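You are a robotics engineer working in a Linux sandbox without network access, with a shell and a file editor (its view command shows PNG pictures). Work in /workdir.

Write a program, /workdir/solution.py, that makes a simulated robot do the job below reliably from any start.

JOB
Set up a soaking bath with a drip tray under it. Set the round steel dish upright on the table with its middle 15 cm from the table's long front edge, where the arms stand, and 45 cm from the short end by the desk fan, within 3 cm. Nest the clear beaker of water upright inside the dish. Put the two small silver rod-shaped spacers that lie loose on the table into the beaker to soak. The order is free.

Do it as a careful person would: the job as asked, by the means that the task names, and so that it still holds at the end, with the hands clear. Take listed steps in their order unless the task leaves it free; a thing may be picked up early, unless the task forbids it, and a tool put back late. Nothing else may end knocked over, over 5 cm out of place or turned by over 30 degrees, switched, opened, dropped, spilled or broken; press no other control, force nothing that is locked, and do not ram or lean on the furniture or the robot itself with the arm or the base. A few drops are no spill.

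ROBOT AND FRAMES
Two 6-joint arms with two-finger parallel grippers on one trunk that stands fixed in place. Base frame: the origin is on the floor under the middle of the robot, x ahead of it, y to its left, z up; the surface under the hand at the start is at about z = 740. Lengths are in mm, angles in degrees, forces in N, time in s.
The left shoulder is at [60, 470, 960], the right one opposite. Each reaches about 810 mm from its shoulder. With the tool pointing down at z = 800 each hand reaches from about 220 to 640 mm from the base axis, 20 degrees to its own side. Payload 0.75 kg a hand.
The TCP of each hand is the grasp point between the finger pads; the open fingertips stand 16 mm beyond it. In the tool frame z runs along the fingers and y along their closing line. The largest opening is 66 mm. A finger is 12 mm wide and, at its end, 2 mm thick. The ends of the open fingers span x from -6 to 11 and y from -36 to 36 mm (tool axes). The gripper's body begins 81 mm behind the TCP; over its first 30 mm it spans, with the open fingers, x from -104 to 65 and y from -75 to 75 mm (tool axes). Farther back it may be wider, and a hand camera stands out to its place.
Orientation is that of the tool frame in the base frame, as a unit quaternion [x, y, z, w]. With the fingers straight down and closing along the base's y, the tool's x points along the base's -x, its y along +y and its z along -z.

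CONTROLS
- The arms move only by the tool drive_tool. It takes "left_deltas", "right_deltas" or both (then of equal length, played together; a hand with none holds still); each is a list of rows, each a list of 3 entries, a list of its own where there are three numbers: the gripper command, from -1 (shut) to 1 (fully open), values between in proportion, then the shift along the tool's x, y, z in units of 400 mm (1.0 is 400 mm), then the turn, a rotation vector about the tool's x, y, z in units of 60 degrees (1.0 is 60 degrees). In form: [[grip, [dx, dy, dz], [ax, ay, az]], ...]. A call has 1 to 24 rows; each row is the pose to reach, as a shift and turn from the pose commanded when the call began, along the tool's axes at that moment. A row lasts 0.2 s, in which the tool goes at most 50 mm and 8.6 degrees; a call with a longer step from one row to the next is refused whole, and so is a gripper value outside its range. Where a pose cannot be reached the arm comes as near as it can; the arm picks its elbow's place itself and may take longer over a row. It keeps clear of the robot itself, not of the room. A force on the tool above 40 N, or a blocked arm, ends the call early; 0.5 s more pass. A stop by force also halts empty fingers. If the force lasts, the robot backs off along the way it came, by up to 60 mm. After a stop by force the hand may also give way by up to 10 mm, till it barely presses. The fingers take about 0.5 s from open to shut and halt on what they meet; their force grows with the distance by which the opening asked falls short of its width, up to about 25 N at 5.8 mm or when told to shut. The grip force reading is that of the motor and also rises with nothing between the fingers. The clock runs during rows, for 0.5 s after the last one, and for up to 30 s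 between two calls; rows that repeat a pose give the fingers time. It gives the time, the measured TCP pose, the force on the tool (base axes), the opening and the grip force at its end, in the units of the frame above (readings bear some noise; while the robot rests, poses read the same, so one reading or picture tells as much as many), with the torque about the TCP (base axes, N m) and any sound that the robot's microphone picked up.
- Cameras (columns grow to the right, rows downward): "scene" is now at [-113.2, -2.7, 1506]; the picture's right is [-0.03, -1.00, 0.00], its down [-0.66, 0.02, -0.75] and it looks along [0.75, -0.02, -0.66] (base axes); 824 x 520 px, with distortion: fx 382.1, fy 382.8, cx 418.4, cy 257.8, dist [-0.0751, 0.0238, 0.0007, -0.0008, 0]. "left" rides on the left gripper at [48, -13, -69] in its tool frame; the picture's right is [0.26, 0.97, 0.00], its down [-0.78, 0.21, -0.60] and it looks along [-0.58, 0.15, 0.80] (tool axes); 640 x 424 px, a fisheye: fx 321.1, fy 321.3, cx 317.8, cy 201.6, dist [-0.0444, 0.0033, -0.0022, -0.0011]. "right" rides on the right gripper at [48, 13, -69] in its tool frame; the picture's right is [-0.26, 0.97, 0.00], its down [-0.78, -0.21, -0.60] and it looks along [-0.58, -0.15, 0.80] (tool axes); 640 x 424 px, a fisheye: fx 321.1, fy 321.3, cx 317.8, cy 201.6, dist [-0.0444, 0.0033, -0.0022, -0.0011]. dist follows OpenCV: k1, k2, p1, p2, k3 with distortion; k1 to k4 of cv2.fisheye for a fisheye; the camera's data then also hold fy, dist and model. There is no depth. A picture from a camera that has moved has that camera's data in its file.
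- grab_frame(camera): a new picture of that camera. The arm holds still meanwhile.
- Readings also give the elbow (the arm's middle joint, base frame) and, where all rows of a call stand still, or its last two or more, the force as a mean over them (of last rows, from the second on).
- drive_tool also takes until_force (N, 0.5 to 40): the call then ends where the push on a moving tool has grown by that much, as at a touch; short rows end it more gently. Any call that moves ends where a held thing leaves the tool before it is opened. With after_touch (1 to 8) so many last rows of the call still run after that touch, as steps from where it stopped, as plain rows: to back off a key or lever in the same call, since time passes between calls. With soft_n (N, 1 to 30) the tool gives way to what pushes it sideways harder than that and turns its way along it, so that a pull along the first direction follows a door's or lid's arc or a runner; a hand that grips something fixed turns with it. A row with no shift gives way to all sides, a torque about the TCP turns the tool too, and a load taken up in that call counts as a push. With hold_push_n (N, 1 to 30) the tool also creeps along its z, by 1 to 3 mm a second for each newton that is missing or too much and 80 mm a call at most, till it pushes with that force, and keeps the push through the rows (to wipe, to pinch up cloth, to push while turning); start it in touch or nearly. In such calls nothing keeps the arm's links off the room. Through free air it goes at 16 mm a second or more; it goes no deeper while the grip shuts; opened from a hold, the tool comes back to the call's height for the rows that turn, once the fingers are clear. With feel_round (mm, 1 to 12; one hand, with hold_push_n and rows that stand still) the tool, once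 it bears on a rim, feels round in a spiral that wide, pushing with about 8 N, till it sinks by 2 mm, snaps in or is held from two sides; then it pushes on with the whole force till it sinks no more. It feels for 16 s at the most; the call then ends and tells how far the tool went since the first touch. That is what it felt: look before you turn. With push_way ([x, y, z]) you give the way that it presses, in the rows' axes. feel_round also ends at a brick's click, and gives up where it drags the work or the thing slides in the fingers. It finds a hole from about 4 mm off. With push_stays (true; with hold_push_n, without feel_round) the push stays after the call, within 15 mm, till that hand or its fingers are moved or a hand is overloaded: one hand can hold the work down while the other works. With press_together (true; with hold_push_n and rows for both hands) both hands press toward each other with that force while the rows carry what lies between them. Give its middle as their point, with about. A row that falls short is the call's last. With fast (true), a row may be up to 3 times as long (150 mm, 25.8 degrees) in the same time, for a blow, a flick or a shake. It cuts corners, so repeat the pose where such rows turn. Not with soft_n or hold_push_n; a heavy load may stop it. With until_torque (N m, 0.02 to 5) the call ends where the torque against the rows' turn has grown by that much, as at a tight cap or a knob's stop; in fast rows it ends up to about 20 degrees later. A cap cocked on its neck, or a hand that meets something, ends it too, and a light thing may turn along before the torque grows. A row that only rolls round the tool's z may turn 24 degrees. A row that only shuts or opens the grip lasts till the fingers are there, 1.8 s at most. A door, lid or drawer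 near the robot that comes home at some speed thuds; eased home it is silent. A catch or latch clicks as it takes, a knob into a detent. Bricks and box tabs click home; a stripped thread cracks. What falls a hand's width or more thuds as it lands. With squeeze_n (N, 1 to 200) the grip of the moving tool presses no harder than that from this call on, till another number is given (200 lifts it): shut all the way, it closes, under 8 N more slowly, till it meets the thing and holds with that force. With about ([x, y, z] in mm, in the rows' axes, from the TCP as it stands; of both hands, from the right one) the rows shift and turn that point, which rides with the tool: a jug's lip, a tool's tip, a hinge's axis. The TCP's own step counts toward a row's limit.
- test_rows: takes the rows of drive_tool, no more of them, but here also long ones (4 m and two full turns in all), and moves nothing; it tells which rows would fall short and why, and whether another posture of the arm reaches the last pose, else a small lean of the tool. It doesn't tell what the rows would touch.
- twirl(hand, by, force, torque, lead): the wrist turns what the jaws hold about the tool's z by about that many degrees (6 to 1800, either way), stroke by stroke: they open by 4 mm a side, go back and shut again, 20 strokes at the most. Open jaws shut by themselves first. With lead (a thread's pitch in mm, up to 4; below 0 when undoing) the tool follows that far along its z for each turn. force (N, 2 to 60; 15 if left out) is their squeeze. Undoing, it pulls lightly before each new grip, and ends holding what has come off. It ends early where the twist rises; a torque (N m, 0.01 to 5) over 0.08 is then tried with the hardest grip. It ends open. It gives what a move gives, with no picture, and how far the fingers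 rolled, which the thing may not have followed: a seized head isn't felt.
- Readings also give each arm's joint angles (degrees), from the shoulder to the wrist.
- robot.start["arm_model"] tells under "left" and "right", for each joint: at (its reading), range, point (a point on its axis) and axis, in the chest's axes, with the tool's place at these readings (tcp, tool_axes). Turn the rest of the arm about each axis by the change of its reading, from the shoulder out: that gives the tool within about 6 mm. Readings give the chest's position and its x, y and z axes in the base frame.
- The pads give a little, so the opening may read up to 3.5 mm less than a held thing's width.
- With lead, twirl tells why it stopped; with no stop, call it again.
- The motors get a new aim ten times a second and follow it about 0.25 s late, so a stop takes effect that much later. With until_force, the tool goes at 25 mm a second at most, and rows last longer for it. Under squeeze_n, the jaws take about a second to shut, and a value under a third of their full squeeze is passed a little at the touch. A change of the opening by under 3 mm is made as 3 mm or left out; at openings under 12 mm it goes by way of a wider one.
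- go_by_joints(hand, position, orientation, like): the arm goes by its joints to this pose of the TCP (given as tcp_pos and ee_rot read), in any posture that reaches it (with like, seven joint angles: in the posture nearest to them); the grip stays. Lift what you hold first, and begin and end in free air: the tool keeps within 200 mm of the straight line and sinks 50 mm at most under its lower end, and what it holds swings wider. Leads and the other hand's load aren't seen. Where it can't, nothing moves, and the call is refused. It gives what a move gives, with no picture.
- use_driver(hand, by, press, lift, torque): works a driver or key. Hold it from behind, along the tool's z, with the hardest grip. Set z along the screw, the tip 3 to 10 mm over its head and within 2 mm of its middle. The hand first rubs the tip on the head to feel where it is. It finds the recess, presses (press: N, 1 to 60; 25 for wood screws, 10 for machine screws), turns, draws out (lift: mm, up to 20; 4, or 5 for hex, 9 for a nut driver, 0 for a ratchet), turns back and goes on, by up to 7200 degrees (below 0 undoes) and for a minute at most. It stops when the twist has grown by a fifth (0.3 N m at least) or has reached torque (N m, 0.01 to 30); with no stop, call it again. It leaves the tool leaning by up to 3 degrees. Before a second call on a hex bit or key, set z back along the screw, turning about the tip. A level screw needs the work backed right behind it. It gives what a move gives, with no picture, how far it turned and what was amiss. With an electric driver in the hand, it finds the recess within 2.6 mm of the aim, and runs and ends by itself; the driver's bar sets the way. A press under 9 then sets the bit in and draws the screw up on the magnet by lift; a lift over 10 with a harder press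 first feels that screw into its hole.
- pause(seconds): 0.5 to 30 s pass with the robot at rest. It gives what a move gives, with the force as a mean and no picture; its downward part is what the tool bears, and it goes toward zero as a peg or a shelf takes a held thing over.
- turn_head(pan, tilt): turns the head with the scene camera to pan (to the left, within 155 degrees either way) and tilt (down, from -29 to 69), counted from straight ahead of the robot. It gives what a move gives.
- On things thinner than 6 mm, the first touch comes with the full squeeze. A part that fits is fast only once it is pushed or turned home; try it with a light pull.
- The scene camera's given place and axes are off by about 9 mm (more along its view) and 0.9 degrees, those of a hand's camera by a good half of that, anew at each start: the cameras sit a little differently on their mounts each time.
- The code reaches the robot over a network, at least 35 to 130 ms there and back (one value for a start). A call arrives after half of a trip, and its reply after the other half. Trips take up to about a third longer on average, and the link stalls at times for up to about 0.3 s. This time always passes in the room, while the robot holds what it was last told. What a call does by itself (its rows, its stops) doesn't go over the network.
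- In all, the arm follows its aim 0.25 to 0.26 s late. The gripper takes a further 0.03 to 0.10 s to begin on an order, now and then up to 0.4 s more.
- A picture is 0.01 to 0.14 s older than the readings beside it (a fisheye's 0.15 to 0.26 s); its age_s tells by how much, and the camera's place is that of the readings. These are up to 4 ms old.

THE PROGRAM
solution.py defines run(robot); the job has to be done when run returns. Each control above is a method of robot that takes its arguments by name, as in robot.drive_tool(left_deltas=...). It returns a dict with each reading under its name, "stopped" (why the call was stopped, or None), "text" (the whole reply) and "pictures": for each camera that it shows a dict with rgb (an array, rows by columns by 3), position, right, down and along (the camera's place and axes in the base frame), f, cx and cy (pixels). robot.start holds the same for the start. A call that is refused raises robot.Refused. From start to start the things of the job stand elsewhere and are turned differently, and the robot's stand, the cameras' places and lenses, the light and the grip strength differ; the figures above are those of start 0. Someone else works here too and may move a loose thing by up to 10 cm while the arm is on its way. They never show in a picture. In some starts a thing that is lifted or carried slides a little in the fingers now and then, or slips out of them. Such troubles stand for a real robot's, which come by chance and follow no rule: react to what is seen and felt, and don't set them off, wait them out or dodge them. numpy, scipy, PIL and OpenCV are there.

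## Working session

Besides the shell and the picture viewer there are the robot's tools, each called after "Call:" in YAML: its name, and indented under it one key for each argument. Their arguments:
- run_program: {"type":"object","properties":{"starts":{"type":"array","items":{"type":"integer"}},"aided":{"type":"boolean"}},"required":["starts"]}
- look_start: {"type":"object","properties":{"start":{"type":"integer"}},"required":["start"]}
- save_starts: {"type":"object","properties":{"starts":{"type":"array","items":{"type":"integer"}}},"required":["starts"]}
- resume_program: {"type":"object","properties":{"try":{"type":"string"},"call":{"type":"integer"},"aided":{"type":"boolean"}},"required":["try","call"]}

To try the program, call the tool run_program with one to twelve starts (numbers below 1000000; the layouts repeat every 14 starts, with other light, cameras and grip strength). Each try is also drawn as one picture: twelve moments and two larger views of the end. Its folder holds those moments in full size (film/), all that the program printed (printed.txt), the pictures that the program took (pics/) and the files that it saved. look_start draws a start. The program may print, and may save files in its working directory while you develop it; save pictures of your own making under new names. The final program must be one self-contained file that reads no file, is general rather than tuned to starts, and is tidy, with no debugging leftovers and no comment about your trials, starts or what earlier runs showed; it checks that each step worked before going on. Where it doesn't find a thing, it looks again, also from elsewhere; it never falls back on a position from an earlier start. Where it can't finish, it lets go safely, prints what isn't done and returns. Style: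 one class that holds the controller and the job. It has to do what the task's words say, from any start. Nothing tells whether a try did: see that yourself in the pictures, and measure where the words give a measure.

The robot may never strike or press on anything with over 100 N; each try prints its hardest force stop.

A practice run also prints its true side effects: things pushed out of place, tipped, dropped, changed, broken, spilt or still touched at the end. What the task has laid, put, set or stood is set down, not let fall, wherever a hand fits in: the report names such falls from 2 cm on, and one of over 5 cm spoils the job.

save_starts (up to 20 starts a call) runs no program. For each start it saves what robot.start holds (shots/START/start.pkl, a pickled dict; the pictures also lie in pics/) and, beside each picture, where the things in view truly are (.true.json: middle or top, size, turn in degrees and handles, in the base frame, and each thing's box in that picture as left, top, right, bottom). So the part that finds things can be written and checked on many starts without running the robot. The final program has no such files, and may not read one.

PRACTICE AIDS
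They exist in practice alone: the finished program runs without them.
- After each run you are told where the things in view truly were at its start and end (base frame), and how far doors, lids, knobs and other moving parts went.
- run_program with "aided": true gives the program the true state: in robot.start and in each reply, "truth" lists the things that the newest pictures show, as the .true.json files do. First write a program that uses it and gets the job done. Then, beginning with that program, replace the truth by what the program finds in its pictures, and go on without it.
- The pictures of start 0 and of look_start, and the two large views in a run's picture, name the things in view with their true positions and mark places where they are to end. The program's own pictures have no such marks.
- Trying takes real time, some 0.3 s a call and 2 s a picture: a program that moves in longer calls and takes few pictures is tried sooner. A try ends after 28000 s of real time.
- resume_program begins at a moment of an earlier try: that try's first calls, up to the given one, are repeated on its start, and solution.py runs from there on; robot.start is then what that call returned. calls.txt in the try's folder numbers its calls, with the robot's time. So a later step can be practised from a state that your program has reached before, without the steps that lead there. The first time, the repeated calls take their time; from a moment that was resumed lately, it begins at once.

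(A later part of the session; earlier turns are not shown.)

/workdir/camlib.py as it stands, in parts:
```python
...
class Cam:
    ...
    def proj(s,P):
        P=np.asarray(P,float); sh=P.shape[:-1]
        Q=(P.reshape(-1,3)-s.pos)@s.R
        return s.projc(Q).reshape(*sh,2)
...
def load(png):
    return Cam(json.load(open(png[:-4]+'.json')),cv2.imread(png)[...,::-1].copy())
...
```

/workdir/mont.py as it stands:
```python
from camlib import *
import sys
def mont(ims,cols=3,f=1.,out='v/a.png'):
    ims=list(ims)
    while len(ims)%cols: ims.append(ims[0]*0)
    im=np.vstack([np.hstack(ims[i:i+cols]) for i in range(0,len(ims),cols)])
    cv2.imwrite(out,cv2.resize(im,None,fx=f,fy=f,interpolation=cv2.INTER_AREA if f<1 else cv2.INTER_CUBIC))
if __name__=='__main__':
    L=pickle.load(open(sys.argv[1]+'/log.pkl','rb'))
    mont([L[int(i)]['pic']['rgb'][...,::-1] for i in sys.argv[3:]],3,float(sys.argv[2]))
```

Call:
run_program:
  starts: [1,2,3]

```text
start 1: the program ran to its end; ended at 124 s after 93 calls; force stops 0; side effects: none; picture: runs/005_start1/film.png
truly, at the start (base frame, mm): steel parts dish middle [390.0, 187.0, 761.0], turned 2.0 degrees; table front strip top [385.0, -170.0, 740.0], turned -90.0 degrees; lab beaker middle [356.0, -259.0, 787.0], turned 121.0 degrees; 20 mm steel spacer middle [492.0, -279.0, 743.0], turned 148.0 degrees; 20 mm steel spacer middle [466.0, -138.0, 743.0], turned 175.0 degrees; cell tester button middle [556.0, -250.0, 763.0], slid to -0.0 (shut 0.0, open 2.0); soldering iron middle [631.0, 50.0, 778.0], turned -90.0 degrees; green practice board middle [560.0, -120.0, 744.0], turned -84.0 degrees; orange cell tester middle [585.0, -250.0, 754.0], turned -90.0 degrees; green rechargeable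 cell middle [533.0, -355.0, 747.0], turned -95.0 degrees; kitchen scale tare button middle [525.0, 245.0, 759.0], slid to -0.0 (shut 0.0, open 2.0); sponge middle [580.0, 155.0, 756.0]; soldering iron cord middle [592.0, -13.0, 748.0]; blue rechargeable cell middle [575.0, -358.0, 747.0], turned -91.0 degrees; soldering iron rest middle [618.0, 50.0, 761.0], turned -90.0 degrees; orange rechargeable cell middle [609.0, -361.0, 747.0], turned -87.0 degrees
truly, at the end (base frame, mm): steel parts dish middle [390.0, 187.0, 761.0], turned 2.0 degrees; table front strip top [385.0, -170.0, 740.0], turned -90.0 degrees; lab beaker middle [356.0, -259.0, 787.0], turned 121.0 degrees; 20 mm steel spacer middle [492.0, -279.0, 743.0], turned 148.0 degrees; 20 mm steel spacer middle [466.0, -138.0, 743.0], turned 175.0 degrees; soldering iron middle [631.0, 50.0, 778.0], turned -90.0 degrees; sponge middle [580.0, 155.0, 756.0]; kitchen scale tare button middle [525.0, 245.0, 759.0], slid to -0.0 (shut 0.0, open 2.0); soldering iron rest middle [618.0, 50.0, 761.0], turned -90.0 degrees; soldering iron cord middle [592.0, -13.0, 748.0]; kitchen scale middle [611.0, 300.0, 749.0], turned -90.0 degrees; green practice board middle [560.0, -120.0, 744.0], turned -84.0 degrees; soldering station switch middle [748.0, -37.0, 807.0], slid to 0.0 (shut 0.0, open 14.0); green rechargeable cell middle [533.0, -355.0, 747.0], turned -95.0 degrees; cell tester button middle [556.0, -250.0, 763.0], slid to -0.0 (shut 0.0, open 2.0); soldering heat dial middle [754.0, -97.0, 814.0], turned to 0.0 degrees (shut 0.0, open 200.0)
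truly, parts that move: cell tester button slides from 0 (shut) to 2 (open) mm: -0 at the start, -0 to -0 on the way, -0 at the end; kitchen scale tare button slides from 0 (shut) to 2 (open) mm: -0 at the start, -0 to -0 on the way, -0 at the end; soldering heat dial turns from 0 (shut) to 200 (open) degrees: 0 at the start, 0 to 0 on the way, 0 at the end; soldering station switch slides from 0 (shut) to 14 (open) mm: 0 at the start, 0 to 0 on the way, 0 at the end; cell charger lid turns from 0 (shut) to 110 (open) degrees: -0 at the start, -0 to -0 on the way, -0 at the end; card writer button slides from 0 (shut) to 2 (open) mm: -0 at the start, -0 to -0 on the way, -0 at the end
40.6 939.9] err [ -2.    4.1 -19.9] rot [1.1 0.9 0.1] F [-0.8, 1.5, -10.8] gap 66.1 0.0 None []
t=106.1 left cmd [433.5 256.5 903.4] err [-2.3 -0.1 -7. ] rot [-0.8 -0.   0. ] F [-14.0, 6.9, -1.2] gap 66.1 0.1 None []
t=108.2 left cmd [433.5 256.5 933.4] err [ -6.3   2.4 -22.8] rot [ 0.1  1.8 -0.1] F [-2.6, 1.0, -9.6] gap 66.1 0.0 None []
t=111.5 left cmd [505.5  93.  902.8] err [-3.7  2.1 -4. ] rot [-0.5  0.1 -0. ] F [-26.0, 22.7, -5.0] gap 66.1 0.1 None []
t=113.7 left cmd [505.5  93.  932.8] err [-4.   2.2 -4.4] rot [-0.5  0.1 -0. ] F [-27.5, 22.8, -8.7] gap 66.1 0.0 None []
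t=116.7 left cmd [469.1 207.9 936.7] err [ -2.   -0.1 -22.6] rot [ 0.2  1.6 -0.1] F [18.5, -12.7, 0.5] gap 66.1 0.0 None []
t=118.8 left cmd [469.1 207.9 966.7] err [ -3.8   2.2 -28.8] rot [ 0.3  1.9 -0.1] F [-3.3, 1.7, -10.1] gap 66.1 0.1 None []
t=121.7 left cmd [ 300.  300. 1000.] err [  3.7   0.8 -14.1] rot [-0.5  0.2  0.2] F [12.4, -7.5, 1.1] gap 66.1 0.1 None []
t=124.1 left cmd [620. -50. 950.] err [-128.9  144.9   13.3] rot [-0.5  0.   0.1] F [-11.5, 11.3, -2.3] gap 66.1 0.0 None []
time: 124.1
left_tcp_pos: [491.1, 94.9, 963.3]
left_ee_rot: [-0.001, 1.0, -0.004, 0.0]
left_wrist_force: [-11.5, 11.3, -2.3]
left_ft_torque: [-0.28, -0.25, -0.04]
left_finger_gap: 66.1
left_finger_force: 0.0
left_joint angles: [40.9, 56.9, 0.0, 15.8, 0.4, 107.0, 41.0]
left_elbow: [275.0, 284.0, 1074.1]
left hand out of reach, approached as far as the arm can: row 8 (row 8: the arm is stretched; short by 36.0 mm and 0.0 degrees)
right_tcp_pos: [301.3, -300.6, 999.5]
right_ee_rot: [0.001, 1.0, 0.001, -0.002]
right_wrist_force: [1.5, 2.6, -0.8]
right_ft_torque: [-0.01, 0.02, -0.06]
right_finger_gap: 66.1
right_finger_force: 0.1
right_joint angles: [34.9, -10.8, 0.0, 113.6, 0.2, 77.3, 34.9]
right_elbow: [62.1, -469.0, 1265.9]
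left joints allow a turn about the tool's z of: [210.0, -130.0]
chest position: [-0.1, -0.0, 960.0]
chest axes: [[1.0, 0.0, 0.0], [0.0, 1.0, 0.0], [0.0, 0.0, 1.0]]
head pan, tilt: [6.1, 49.8] ['stopped', 'text', 'time', 'left_tcp_pos', 'left_ee_rot', 'left_wrist_force', 'left_ft_torque', 'left_finger_gap', 'left_finger_force', 'left_joint angles', 'left_elbow', 'left hand out of reach, approached as far as the arm can', 'right_tcp_pos', 'right_ee_rot', 'right_wrist_force', 'right_ft_torque', 'right_finger_gap', 'right_finger_force', 'right_joint angles', 'right_elbow', "left joints allow a turn about the tool's z of", 'chest position', 'chest axes', 'head pan, tilt', 'pictures']

start 2: the program ran to its end; ended at 131 s after 93 calls; force stops 0; side effects: none; picture: runs/005_start2/film.png
truly, at the start (base frame, mm): steel parts dish middle [350.0, 150.0, 761.0], turned -90.0 degrees; table front strip top [335.0, -170.0, 740.0], turned -90.0 degrees; lab beaker middle [381.0, -277.0, 787.0], turned -110.0 degrees; 20 mm steel spacer middle [309.0, -211.0, 743.0], turned -92.0 degrees; 20 mm steel spacer middle [353.0, -127.0, 743.0], turned 74.0 degrees; soldering iron middle [581.0, 50.0, 778.0], turned -90.0 degrees; sponge middle [530.0, 155.0, 756.0]; kitchen scale tare button middle [475.0, 245.0, 759.0], slid to -0.0 (shut 0.0, open 2.0); soldering iron cord middle [542.0, -13.0, 748.0]; soldering iron rest middle [568.0, 50.0, 761.0], turned -90.0 degrees; cell tester button middle [506.0, -250.0, 763.0], slid to -0.0 (shut 0.0, open 2.0); green practice board middle [510.0, -120.0, 744.0], turned -84.0 degrees; green rechargeable cell middle [483.0, -355.0, 747.0], turned -95.0 degrees; orange cell tester middle [535.0, -250.0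, 754.0], turned -90.0 degrees; blue rechargeable cell middle [525.0, -358.0, 747.0], turned -91.0 degrees; blue memory card middle [490.0, -440.0, 741.0], turned -98.0 degrees
truly, at the end (base frame, mm): steel parts dish middle [350.0, 150.0, 761.0], turned -90.0 degrees; table front strip top [335.0, -170.0, 740.0], turned -90.0 degrees; lab beaker middle [381.0, -277.0, 787.0], turned -110.0 degrees; 20 mm steel spacer middle [309.0, -211.0, 743.0], turned -92.0 degrees; 20 mm steel spacer middle [353.0, -127.0, 743.0], turned 74.0 degrees; soldering iron middle [581.0, 50.0, 778.0], turned -90.0 degrees; sponge middle [530.0, 155.0, 756.0]; soldering iron rest middle [568.0, 50.0, 761.0], turned -90.0 degrees; kitchen scale tare button middle [475.0, 245.0, 759.0], slid to -0.0 (shut 0.0, open 2.0); soldering iron cord middle [542.0, -13.0, 748.0]; kitchen scale middle [561.0, 300.0, 749.0], turned -90.0 degrees; soldering station switch middle [698.0, -37.0, 807.0], slid to 0.0 (shut 0.0, open 14.0); green practice board middle [510.0, -120.0, 744.0], turned -84.0 degrees; green rechargeable cell middle [483.0, -355.0, 747.0], turned -95.0 degrees; cell tester button middle [506.0, -250.0, 763.0], slid to -0.0 (shut 0.0, open 2.0); soldering heat dial middle [704.0, -97.0, 814.0], turned to 0.0 degrees (shut 0.0, open 200.0)
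truly, parts that move: kitchen scale tare button slides from 0 (shut) to 2 (open) mm: -0 at the start, -0 to -0 on the way, -0 at the end; cell tester button slides from 0 (shut) to 2 (open) mm: -0 at the start, -0 to -0 on the way, -0 at the end; soldering station switch slides from 0 (shut) to 14 (open) mm: 0 at the start, 0 to 0 on the way, 0 at the end; soldering heat dial turns from 0 (shut) to 200 (open) degrees: 0 at the start, 0 to 0 on the way, 0 at the end; cell charger lid turns from 0 (shut) to 110 (open) degrees: -0 at the start, -0 to -0 on the way, -0 at the end; card writer button slides from 0 (shut) to 2 (open) mm: -0 at the start, -0 to -0 on the way, -0 at the end; second third parts cabinet drawer slides from 0 (shut) to 125 (open) mm: 0 at the start, 0 to 0 on the way, 0 at the end; second second parts cabinet drawer slides from 0 (shut) to 125 (open) mm: 0 at the start, 0 to 0 on the way, 0 at the end
left cmd [371.1 167.4 886.2] err [ 1.5 -3.   7.3] rot [-0.7 -0.6 -0.1] F [3.7, -2.5, 5.3] gap 66.0 0.0 None []
t=110.5 left cmd [421.3  37.4 924.3] err [0.3 1.9 2.8] rot [-0.3  0.2 -0.2] F [-15.3, 19.6, -5.0] gap 66.0 0.0 None []
t=112.7 left cmd [421.3  37.4 954.3] err [ 0.5  2.  -4.3] rot [ 0.3  0.5 -0. ] F [-8.1, 10.2, -6.0] gap 66.0 0.1 None []
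t=116.6 left cmd [453.  175.5 922.9] err [-1.5 -0.5 -9.7] rot [ 0.3  1.3 -0.2] F [16.4, -13.3, 0.9] gap 66.0 0.0 None []
t=118.8 left cmd [453.  175.5 952.9] err [ -3.4   1.8 -14.6] rot [ 0.7  1.7 -0.2] F [-2.3, 0.4, -8.2] gap 66.0 0.1 None []
t=122.6 left cmd [445.3 124.4 905.1] err [-1.7  2.   3.2] rot [-0.3  0.1 -0.1] F [-10.6, 9.2, -0.6] gap 66.0 0.1 None []
t=124.9 left cmd [445.3 124.4 935.1] err [ -1.4   1.3 -10.7] rot [ 0.5  0.9 -0. ] F [-5.8, 6.3, -8.3] gap 66.0 0.0 None []
t=128.1 left cmd [ 300.  300. 1000.] err [-1.6 -1.1 -2.3] rot [-0.5  0.1  0.2] F [10.8, -8.9, 2.3] gap 66.0 0.0 None []
t=130.6 left cmd [620. -50. 950.] err [-132.5  148.1   19.9] rot [-0.2  0.3  0. ] F [-15.5, 14.2, -3.8] gap 66.0 0.0 None []
time: 130.6
left_tcp_pos: [487.5, 98.1, 969.9]
left_ee_rot: [0.0, 1.0, -0.002, -0.003]
left_wrist_force: [-15.5, 14.2, -3.8]
left_ft_torque: [-0.26, -0.17, -0.06]
left_finger_gap: 66.0
left_finger_force: 0.0
left_joint angles: [40.9, 55.0, 0.0, 18.3, 0.4, 106.8, 40.9]
left_elbow: [271.9, 287.1, 1083.0]
left hand out of reach, approached as far as the arm can: row 8 (row 8: the arm is stretched; short by 35.0 mm and 0.0 degrees)
right_tcp_pos: [300.3, -299.7, 1001.9]
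right_ee_rot: [0.0, 1.0, 0.002, 0.001]
right_wrist_force: [1.5, 1.4, -0.1]
right_ft_torque: [0.0, -0.02, -0.03]
right_finger_gap: 66.0
right_finger_force: 0.1
right_joint angles: [35.3, -11.1, 0.0, 113.4, 0.1, 77.5, 35.2]
right_elbow: [61.0, -470.0, 1266.1]
left joints allow a turn about the tool's z of: [210.0, -130.0]
chest position: [0.0, 0.1, 959.9]
chest axes: [[1.0, 0.0, 0.0], [0.0, 1.0, 0.0], [0.0, 0.0, 1.0]]
head pan, tilt: [-8.5, 54.9] ['stopped', 'text', 'time', 'left_tcp_pos', 'left_ee_rot', 'left_wrist_force', 'left_ft_torque', 'left_finger_gap', 'left_finger_force', 'left_joint angles', 'left_elbow', 'left hand out of reach, approached as far as the arm can', 'right_tcp_pos', 'right_ee_rot', 'right_wrist_force', 'right_ft_torque', 'right_finger_gap', 'right_finger_force', 'right_joint angles', 'right_elbow', "left joints allow a turn about the tool's z of", 'chest position', 'chest axes', 'head pan, tilt', 'pictures']

start 3: the program ran to its end; ended at 127 s after 93 calls; force stops 0; side effects: none; picture: runs/005_start3/film.png
truly, at the start (base frame, mm): steel parts dish middle [435.0, 147.0, 761.0], turned -178.0 degrees; table front strip top [435.0, -170.0, 740.0], turned -90.0 degrees; lab beaker middle [412.0, -278.0, 787.0], turned 105.0 degrees; 20 mm steel spacer middle [476.0, -257.0, 743.0], turned -92.0 degrees; kitchen scale tare button middle [575.0, 245.0, 759.0], slid to -0.0 (shut 0.0, open 2.0)
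truly, at the end (base frame, mm): steel parts dish middle [435.0, 147.0, 761.0], turned -178.0 degrees; table front strip top [435.0, -170.0, 740.0], turned -90.0 degrees; lab beaker middle [412.0, -278.0, 787.0], turned 105.0 degrees; 20 mm steel spacer middle [476.0, -257.0, 743.0], turned -92.0 degrees; soldering iron middle [681.0, 50.0, 778.0], turned -90.0 degrees; sponge middle [630.0, 155.0, 756.0]; kitchen scale tare button middle [575.0, 245.0, 759.0], slid to -0.0 (shut 0.0, open 2.0); soldering iron rest middle [668.0, 50.0, 761.0], turned -90.0 degrees; soldering iron cord middle [642.0, -13.0, 748.0]; green practice board middle [610.0, -120.0, 744.0], turned -84.0 degrees; kitchen scale middle [661.0, 300.0, 749.0], turned -90.0 degrees; soldering station switch middle [798.0, -37.0, 807.0], slid to 0.0 (shut 0.0, open 14.0); green rechargeable cell middle [583.0, -355.0, 747.0], turned -95.0 degrees; cell tester button middle [606.0, -250.0, 763.0], slid to -0.0 (shut 0.0, open 2.0); soldering heat dial middle [804.0, -97.0, 814.0], turned to 0.0 degrees (shut 0.0, open 200.0); blue memory card middle [590.0, -440.0, 741.0], turned -98.0 degrees
truly, parts that move: kitchen scale tare button slides from 0 (shut) to 2 (open) mm: -0 at the start, -0 to -0 on the way, -0 at the end; cell tester button slides from 0 (shut) to 2 (open) mm: -0 at the start, -0 to -0 on the way, -0 at the end; soldering heat dial turns from 0 (shut) to 200 (open) degrees: 0 at the start, 0 to 0 on the way, 0 at the end; soldering station switch slides from 0 (shut) to 14 (open) mm: 0 at the start, 0 to 0 on the way, 0 at the end; second second parts cabinet drawer slides from 0 (shut) to 125 (open) mm: 0 at the start, 0 to 0 on the way, 0 at the end; top second parts cabinet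 drawer slides from 0 (shut) to 125 (open) mm: 0 at the start, 0 to 0 on the way, 0 at the end; desk fan vanes turns from 0 (shut) to 180 (open) degrees: 0 at the start, 0 to 0 on the way, 0 at the end
cmd [495.9 170.1 874.2] err [ 0.8 -1.9  7.2] rot [-0.8 -0.3 -0. ] F [3.4, -1.9, 6.7] gap 66.0 0.0 None []
t=108.0 left cmd [473.2 247.1 957. ] err [  1.1  -2.  -10.6] rot [-0.1  1.3  0.1] F [15.7, -9.6, -0.9] gap 66.0 0.0 None []
t=110.2 left cmd [473.2 247.1 987. ] err [ -0.3  -0.6 -13.9] rot [ 0.2  2.  -0.1] F [-1.4, -0.9, -7.5] gap 66.0 0.1 None []
t=113.6 left cmd [482.5  81.  917.5] err [0.6 1.1 3.4] rot [-0.5  0.3  0.2] F [-20.9, 20.4, -4.4] gap 66.0 0.1 None []
t=115.8 left cmd [482.5  81.  887.5] err [ 1.5 -0.3  7.7] rot [-0.8  0.   0.2] F [4.1, -3.8, 5.7] gap 66.0 0.1 None []
t=119.2 left cmd [440.9 261.8 900.8] err [-1.4 -1.4 -8.8] rot [ 0.   1.6 -0. ] F [14.9, -9.4, -1.4] gap 66.0 0.0 None []
t=121.4 left cmd [440.9 261.8 930.8] err [ -3.3   0.4 -12.5] rot [ 0.1  1.7 -0. ] F [-1.3, 0.4, -8.5] gap 66.0 0.0 None []
t=124.4 left cmd [ 300.  300. 1000.] err [ 2.4  0.2 -2.2] rot [-0.5  0.5 -0.2] F [10.4, -6.7, 0.6] gap 66.0 0.0 None []
t=126.9 left cmd [620. -50. 950.] err [-132.4  146.1   21.9] rot [-0.5  0.2  0.2] F [-7.1, 6.8, -0.6] gap 66.0 0.1 None []
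time: 126.9
left_tcp_pos: [487.6, 96.1, 971.9]
left_ee_rot: [-0.002, 1.0, -0.004, -0.002]
left_wrist_force: [-7.1, 6.8, -0.6]
left_ft_torque: [-0.31, -0.21, -0.07]
left_finger_gap: 66.0
left_finger_force: 0.1
left_joint angles: [41.0, 56.7, 0.0, 14.5, 0.6, 108.6, 41.3]
left_elbow: [274.0, 284.0, 1075.0]
left hand out of reach, approached as far as the arm can: row 8 (row 8: the arm is stretched; short by 40.0 mm and 0.0 degrees)
right_tcp_pos: [299.0, -299.3, 998.6]
right_ee_rot: [-0.001, 1.0, 0.003, 0.0]
right_wrist_force: [1.3, 1.5, -0.4]
right_ft_torque: [-0.01, 0.01, -0.01]
right_finger_gap: 66.0
right_finger_force: 0.2
right_joint angles: [35.3, -11.0, 0.0, 114.0, 0.3, 76.9, 35.1]
right_elbow: [60.9, -469.0, 1266.1]
left joints allow a turn about the tool's z of: [210.0, -130.0]
chest position: [-0.1, -0.1, 959.9]
chest axes: [[1.0, 0.0, 0.0], [0.0, 1.0, 0.0], [0.0, 0.0, 1.0]]
head pan, tilt: [-11.0, 51.0] ['stopped', 'text', 'time', 'left_tcp_pos', 'left_ee_rot', 'left_wrist_force', 'left_ft_torque', 'left_finger_gap', 'left_finger_force', 'left_joint angles', 'left_elbow', 'left hand out of reach, approached as far as the arm can', 'right_tcp_pos', 'right_ee_rot', 'right_wrist_force', 'right_ft_torque', 'right_finger_gap', 'right_finger_force', 'right_joint angles', 'right_elbow', "left joints allow a turn about the tool's z of", 'chest position', 'chest axes', 'head pan, tilt', 'pictures']
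```

```bash
cd /workdir; cat > kin.py <<'E'
import numpy as np
from scipy.spatial.transform import Rotation as Rot
J6=[0,1,3,4,5,6]
def fk(m,q):
    R=np.eye(3); t=np.array([0,0,960.]); ax=[]; pt=[]
    for k,j in enumerate(J6):
        a=np.array(m['axis'][j]); a/=np.linalg.norm(a); p=np.array(m['point'][j])
        ax.append(R@a); pt.append(R@p+t)
        D=Rot.from_rotvec(a*np.radians(q[k]-m['at'][j])).as_matrix()
        t=t+R@(p-D@p); R=R@D
    tcp=R@m['tcp']+t; ax=np.array(ax)
    return tcp,R@np.array(m['tool_axes']).T,np.r_[np.cross(ax,tcp-np.array(pt)).T,ax.T]*np.pi/180
def ik(m,p,R,q):
    q=np.array(q,float)
    for i in range(30):
        t,A,J=fk(m,q); e=np.r_[p-t,Rot.from_matrix(R@A.T).as_rotvec()*200]; J[3:]*=200
        q+=np.linalg.solve(J.T@J+.01*np.eye(6),J.T@e)
    return q
E
cat > t4.py <<'E'
from kin import *
import pickle
np.set_printoptions(precision=2,suppress=True,linewidth=200)
for s in [1,2,3]:
    M,out=pickle.load(open(f'runs/005_start{s}/fr.pkl','rb'))
    for h in ['right','left']:
        D=[];E=[];Q=[];fe=[];dr=[]
        for o in out:
            if o['h']!=h: continue
            q=np.array(o['b'][h+'_joint angles'])[J6]; t,A,J=fk(M[h],q); fe.append(t-o['b'][h+'_tcp_pos'])
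            qm=ik(M[h],np.array(o['b'][h+'_tcp_pos']),Rot.from_quat(o['b'][h+'_ee_rot']).as_matrix(),q)
            qc=ik(M[h],o['cmd'][0],Rot.from_quat(o['cmd'][1]).as_matrix(),q)
            D.append(q-np.array(o['q0'])[J6]); E.append(qm-qc); Q.append(q); dr.append(np.array(o['b'][h+'_tcp_pos'])-o['a'][h+'_tcp_pos'])
        D=np.array(D);E=np.array(E);Q=np.array(Q)
        print(s,h,'fk err',np.abs(fe).max(0),'drift',np.abs(dr).max(0))
        for nm,f in (('pos',lambda d:d>.5),('neg',lambda d:d<-.5)):
            print('   ',nm,' '.join('%5.2f±%.2f'%(np.median(E[f(D[:,j]),j]),1.5*np.median(abs(E[f(D[:,j]),j]-np.median(E[f(D[:,j]),j])))) if f(D[:,j]).any() else '     -    ' for j in range(6)))
        if s==1 and h=='left':
            for d,e,q in zip(D,E,Q): print(q[[1,2]],d[[0,1,2,4]],e[[0,1,2,4]])
E
python3 t4.py
```

```text
1 right fk err [0.45 0.58 0.72] drift [0.5 0.6 0.9]
    pos -0.24±0.13 -0.51±0.45 -0.70±0.32  0.05±0.18  0.03±0.37 -0.21±0.16
    neg  0.07±0.13  1.35±0.21  0.14±0.33  0.02±0.00  0.35±0.23  0.09±0.19
1 left fk err [0.55 0.64 0.75] drift [1.3 1.1 3.4]
    pos -0.09±0.11 -0.02±0.68  0.72±0.89  0.58±0.11 -1.86±0.75 -0.21±0.18
    neg -0.11±0.09  1.53±0.27  1.80±1.07  0.25±0.01 -1.29±0.46 -0.32±0.25
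[37.7 53.8] [ -2.9  22.6 -38.8   8.4] [-0.11 -0.05 -0.66  0.6 ]
[38.7 56.9] [ 0.   1.   3.1 -4.4] [-0.11  0.19 -2.05  1.34]
[31.8 77.4] [ 11.5  -6.9  20.5 -14.7] [-0.23  2.07 -0.86  0.04]
[30.1 74.9] [ 0.  -1.7 -2.5  4.5] [-0.23  2.08 -0.38 -0.18]
[55.  26.5] [-11.6  24.9 -48.4  30.1] [-0.13  1.45 -2.94  1.31]
[58.8 14.9] [ -0.1   3.8 -11.6   7.7] [-0.12  1.02 -0.42 -0.54]
[ 12.3 105.4] [ 14.8 -46.5  90.5 -42.8] [-0.21  1.53  0.72 -1.32]
[ 10.  103.1] [ 0.  -2.3 -2.3  5. ] [-0.27  1.35  1.75 -1.91]
[24.5 79.8] [ -9.1  14.5 -23.3   7.1] [ 0.02 -0.56  1.71 -1.69]
[24.5 76.2] [-0.2  0.  -3.6  5. ] [-0.14  0.61  2.01 -1.77]
[22.9 88.1] [-11.9  -1.6  11.9 -20.1] [ 0.11  1.63  0.83 -1.29]
[23.1 90.4] [ 0.   0.2  2.3 -4.5] [ 0.1  -0.28  0.44 -1.01]
[  9.7 110.9] [ 10.1 -13.4  20.5   1.6] [-0.02  1.35  1.31 -2.37]
[  7.  108.6] [ 0.1 -2.7 -2.3  5.6] [ 0.1   1.09  2.21 -2.28]
[ 12.6 104.6] [11.5  5.6 -4.  -6. ] [-0.09 -0.39  1.8  -1.6 ]
[ 12.2 101.6] [ 0.  -0.4 -3.   5. ] [-0.11  1.44  1.84 -1.82]
[18.4 97.2] [-22.8   6.2  -4.4   1.6] [-0.2   0.01  1.44 -1.86]
[17.6 95.4] [-0.1 -0.8 -1.8  4.5] [-0.19  1.35  2.51 -2.36]
[49.  43.5] [ 10.8  31.4 -51.9  16.3] [-0.05 -1.77  4.11 -2.61]
[48.9 38.2] [-0.1 -0.1 -5.3  5.5] [-0.05 -2.55  5.67 -3.38]
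[25.3 82.7] [ -8.1 -23.6  44.5 -21.6] [-0.1   1.82  1.47 -1.92]
[23.8 80.3] [-0.1 -1.5 -2.4  4.4] [-0.27  1.53  2.95 -2.76]
2 right fk err [0.49 0.69 0.65] drift [0.5 0.4 0.8]
    pos -0.09±0.19 -0.29±0.70 -0.27±0.71 -0.19±0.10 -0.09±0.53  0.03±0.02
    neg  0.29±0.10  1.34±0.31  0.47±0.63 -0.28±0.00  0.13±0.35  0.48±0.31
2 left fk err [0.54 0.5  0.65] drift [1.2 0.4 2. ]
    pos -0.31±0.22 -0.63±0.18 -0.45±0.37  0.52±0.09 -0.20±0.21 -0.52±0.17
    neg  0.06±0.13  1.03±0.25  0.63±0.29  0.43±0.06  0.16±0.22 -0.03±0.29
3 right fk err [0.54 0.61 0.74] drift [1.  0.5 1.2]
    pos -0.14±0.05 -0.33±0.28 -0.41±0.29  0.16±0.00  0.08±0.32 -0.09±0.20
    neg  0.17±0.04  1.67±0.36  0.00±0.73  0.06±0.03  0.35±0.17  0.07±0.17
3 left fk err [0.46 0.53 0.67] drift [0.6 0.3 1.5]
    pos -0.25±0.09 -0.47±0.25 -0.40±0.11  0.57±0.17 -0.09±0.31 -0.34±0.02
    neg -0.07±0.08  1.18±0.20  0.39±0.19  0.46±0.13  0.45±0.09 -0.08±0.28
```

```bash
cd /workdir; cat > t5.py <<'E'
from camlib import *
from mont import mont
np.set_printoptions(precision=1,suppress=True,linewidth=200)
ims=[]
for s in [0,2,5]:
  d=pickle.load(open(f'shots/{s}/start.pkl','rb'))
  for c in ['left','right']:
    cam=Cam(d['pictures'][c]); R=Rot.from_quat(d[c+'_ee_rot']); p=np.array(d[c+'_tcp_pos'])
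    print(s,c,R.inv().apply(cam.pos-p),cam.K[0,0],cam.K[:2,2],np.round(R.inv().as_matrix()@cam.R,3)[:,2]*100)
    for sg in (-1,1):
        P=np.array([[x,sg*y,16] for x in(-6,6) for y in (33,35)]); U=cam.proj(R.apply(P)+p); u=np.round(U.mean(0)).astype(int)
        im=cv2.resize(cam.rgb[u[1]-45:u[1]+55,u[0]-50:u[0]+50,::-1],None,fx=4,fy=4,interpolation=cv2.INTER_CUBIC); im=(255*(im/255)**.6).astype(np.uint8)
        for q in (U-u+[50.5,45.5])*4: cv2.circle(im,tuple(q.astype(int)),3,(0,0,255),-1)
        ims.append(im)
mont(ims,4,0.8)
E
python3 t5.py
```

```text
0 left [ 47.9 -13.2 -68.9] 321.1 [317.8 201.6] [-57.6  15.5  80.2]
0 right [ 49.3  13.6 -69.2] 321.1 [317.8 201.6] [-57.8 -15.2  80.2]
2 left [ 48.4 -12.6 -69. ] 321.1 [317.8 201.6] [-57.8  15.4  80.2]
2 right [ 47.6  14.  -69.1] 321.1 [317.8 201.6] [-57.8 -15.3  80.2]
5 left [ 43.5 -12.6 -62.6] 321.1 [317.8 201.6] [-57.8  15.1  80.2]
5 right [ 49.7  13.7 -69.3] 321.1 [317.8 201.6] [-57.7 -15.3  80.2]
```

View /workdir/v/a.png

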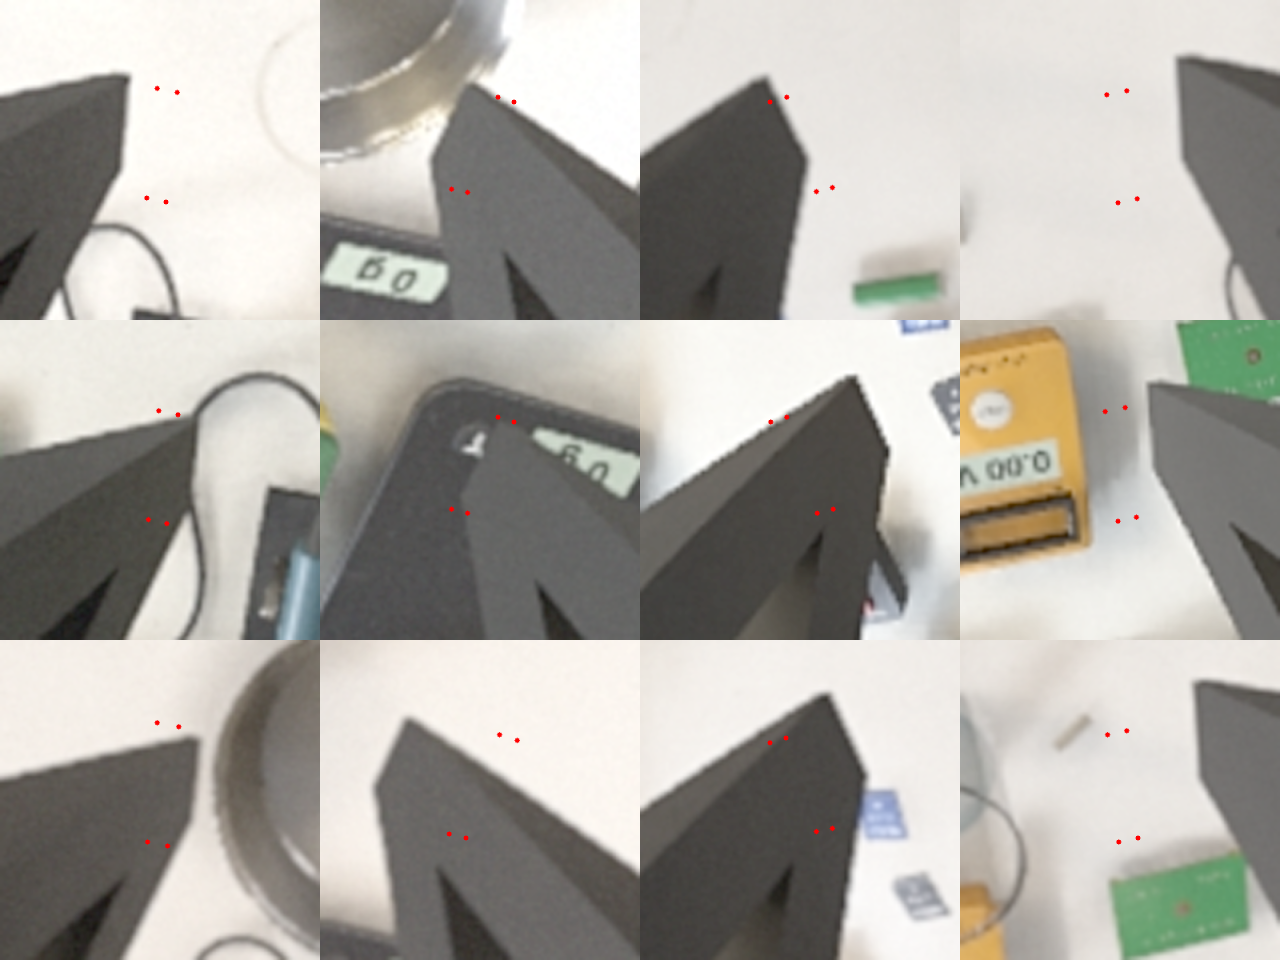

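```bash
cd /workdir; cat > t6.py <<'E'
from camlib import *
from scipy.optimize import least_squares
from scipy import ndimage as ndi
np.set_printoptions(precision=1,suppress=True,linewidth=200)
A={'left':[],'right':[]}
for s in range(20):
  d=pickle.load(open(f'shots/{s}/start.pkl','rb'))
  for c in ['left','right']:
    cam=Cam(d['pictures'][c]); R=Rot.from_quat(d[c+'_ee_rot']); p=np.array(d[c+'_tcp_pos']); U=[]
    g=cam.rgb.mean(2)
    for sg in (-1,1):
        u0=cam.proj(R.apply([[7,sg*34,16]])+p)[0]; u=np.round(u0).astype(int)
        up=cam.proj(R.apply([[7,sg*34,17]])+p)[0]-cam.proj(R.apply([[7,sg*34.4,16]])+p)[0]; up/=np.linalg.norm(up)
        w=cv2.resize(g[u[1]-40:u[1]+40,u[0]-40:u[0]+40],None,fx=3,fy=3,interpolation=cv2.INTER_LINEAR)
        m=w<(np.percentile(w,10)+np.percentile(w,85))/2
        lab,n=ndi.label(m); m=lab==np.argmax(np.bincount(lab[m])); yy,xx=np.nonzero(m); k=np.argmax(xx*up[0]+yy*up[1])
        U.append((np.array([xx[k],yy[k]])+.5)/3-.5+u-40)
    r=least_squares(lambda v:(cam.proj(R.apply(np.array([[0,-34,0],[0,34,0]])+v)+p)-U).ravel(),[6,0,16])
    if np.abs(r.fun).max()<1.5 and np.abs(r.x-[6,0,16]).max()<12: A[c].append(r.x)
    print(s,c,r.x,np.abs(r.fun).max().round(1),end=' | ')
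  print()
for c in A: print(c,len(A[c]),np.mean(A[c],0),np.std(A[c],0))
E
python3 t6.py
```

```text
0 left [ 1.8 -9.8 38.2] 14.8 | 0 right [12.   4.   8.7] 0.7 | 
1 left [-7.  -2.5 39.1] 16.2 | 1 right [-2.9  5.6 31.2] 19.4 | 
2 left [-9.6  6.3 57.8] 6.9 | 2 right [-3.8 -6.6 54.8] 11.0 | 
3 left [ 6.2  2.9 23.6] 0.2 | 3 right [11.8 -2.5 18.2] 0.4 | 
4 left [-2.9 -3.9 39.7] 20.5 | 4 right [-0.  -6.4 28. ] 6.2 | 
5 left [-5.  -1.6 36.3] 0.6 | 5 right [ 9.9  7.9 15.6] 0.4 | 
6 left [-4.4 -4.6 33.8] 17.3 | 6 right [ 9.1  0.8 17.7] 1.1 | 
7 left [ 2.9 -9.5 39.8] 11.2 | 7 right [ 6.4  1.3 18.3] 0.9 | 
8 left [ 10.4 -11.7  25.3] 8.9 | 8 right [18.3  6.4 12.9] 0.3 | 
9 left [-27.7   7.3  63.5] 7.5 | 9 right [ 5.1 -2.5 17.4] 3.1 | 
10 left [-8.5  1.3 40.5] 17.0 | 10 right [ 0.1 -8.3 38.2] 7.4 | 
11 left [ 0.3 -8.3 38.6] 6.3 | 11 right [13.7  1.1 13.5] 1.4 | 
12 left [-9.  -3.4 35.9] 9.7 | 12 right [ 3.3  0.9 21.5] 3.9 | 
13 left [-15.4   5.7  70.2] 3.6 | 13 right [ 6. -7. 47.] 6.5 | 
14 left [  2.1 -10.4  36.2] 16.3 | 14 right [ 9.7 -1.  20.8] 0.7 | 
15 left [-3.9 -3.2 39.8] 19.5 | 15 right [-8.8 -8.1 33.5] 14.4 | 
16 left [ 1.9 -2.4 31.7] 4.2 | 16 right [10.3  0.1 15. ] 13.5 | 
17 left [  7.7 -12.3  32.6] 6.0 | 17 right [ 8.9  4.  19. ] 0.4 | 
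18 left [ 3.9 -0.4 20.9] 0.2 | 18 right [-0.6 -8.1 20.7] 3.9 | 
19 left [16.4 -5.2 16.2] 1.0 | 19 right [ 7.9 -0.7 21.4] 0.1 | 
left 3 [ 8.8 -0.9 20.3] [5.5 3.3 3.1]
right 9 [ 9.9  1.7 17. ] [2.1 3.  3.7]
```

```bash
cd /workdir; cat > t6b.py <<'E'
from camlib import *
np.set_printoptions(precision=1,suppress=True,linewidth=200)
for s in range(20):
  d=pickle.load(open(f'shots/{s}/start.pkl','rb'))
  for c in ['left','right']:
    cam=Cam(d['pictures'][c]); R=Rot.from_quat(d[c+'_ee_rot']); p=np.array(d[c+'_tcp_pos'])
    print(s,R.inv().apply(cam.pos-p),d[c+'_finger_gap'],cam.K[0,0],cam.K[0,2],end=' | ')
  print(d['pictures']['scene']['f'],d['pictures']['scene']['rgb'].shape)
E
python3 t6b.py
```

```text
0 [ 47.9 -13.2 -68.9] 66.1 321.1 317.8 | 0 [ 49.3  13.6 -69.2] 66.1 321.1 317.8 | 382.1 (520, 824, 3)
1 [ 47.8 -13.8 -69.1] 66.1 321.1 317.8 | 1 [ 49.7  13.  -69.4] 66.1 321.1 317.8 | 352.3 (520, 824, 3)
2 [ 48.4 -12.6 -69. ] 66.0 321.1 317.8 | 2 [ 47.6  14.  -69.1] 66.0 321.1 317.8 | 335.0 (520, 824, 3)
3 [ 46.8 -13.  -69.1] 66.0 321.1 317.8 | 3 [ 48.9  10.8 -69.1] 66.0 321.1 317.8 | 424.7 (520, 824, 3)
4 [ 47.7 -11.5 -68.9] 66.0 321.1 317.8 | 4 [ 45.3  11.7 -69.5] 66.0 321.1 317.8 | 457.9 (520, 824, 3)
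5 [ 43.5 -12.6 -62.6] 66.1 321.1 317.8 | 5 [ 49.7  13.7 -69.3] 66.1 321.1 317.8 | 441.5 (520, 824, 3)
6 [ 47.5 -11.8 -68.5] 66.0 321.1 317.8 | 6 [ 45.8  11.2 -69.5] 66.0 321.1 317.8 | 373.8 (520, 824, 3)
7 [ 47.4 -12.7 -68.8] 65.9 321.1 317.8 | 7 [ 49.2  11.8 -69.5] 65.9 321.1 317.8 | 355.1 (520, 824, 3)
8 [ 47.7 -13.5 -69. ] 65.9 321.1 317.8 | 8 [ 49.8  13.2 -69.3] 65.9 321.1 317.8 | 345.8 (520, 824, 3)
9 [ 46.5 -11.6 -67. ] 66.0 321.1 317.8 | 9 [ 46.1  12.4 -69.2] 66.0 321.1 317.8 | 417.5 (520, 824, 3)
10 [ 48.6 -12.  -68.8] 65.9 321.1 317.8 | 10 [ 45.7  13.8 -69.1] 65.9 321.1 317.8 | 431.8 (520, 824, 3)
11 [ 47.3 -12.2 -68.9] 66.0 321.1 317.8 | 11 [ 47.7  10.4 -69.3] 66.0 321.1 317.8 | 453.1 (520, 824, 3)
12 [ 48.2 -12.  -69.1] 65.9 321.1 317.8 | 12 [ 46.1  13.2 -69. ] 65.9 321.1 317.8 | 339.6 (520, 824, 3)
13 [ 48.3 -13.6 -68.9] 66.0 321.1 317.8 | 13 [ 48.4  14.7 -69.3] 66.0 321.1 317.8 | 344.3 (520, 824, 3)
14 [ 47.9 -13.3 -69.2] 65.9 321.1 317.8 | 14 [ 48.9  13.9 -69.1] 65.9 321.1 317.8 | 351.1 (520, 824, 3)
15 [ 48.4 -13.8 -68.8] 65.9 321.1 317.8 | 15 [ 49.4  14.6 -69.2] 65.9 321.1 317.8 | 378.5 (520, 824, 3)
16 [ 48.5 -12.7 -69.2] 66.0 321.1 317.8 | 16 [ 46.6  14.2 -69.5] 66.0 321.1 317.8 | 388.6 (520, 824, 3)
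17 [ 48.6 -13.2 -68.8] 66.0 321.1 317.8 | 17 [ 48.   14.6 -69.2] 66.0 321.1 317.8 | 348.5 (520, 824, 3)
18 [ 48.1 -13.4 -69.1] 65.9 321.1 317.8 | 18 [ 48.9  14.3 -69.3] 65.9 321.1 317.8 | 390.5 (520, 824, 3)
19 [ 48.2 -13.3 -69. ] 65.9 321.1 317.8 | 19 [ 49.1  13.8 -69.4] 65.9 321.1 317.8 | 379.5 (520, 824, 3)
```

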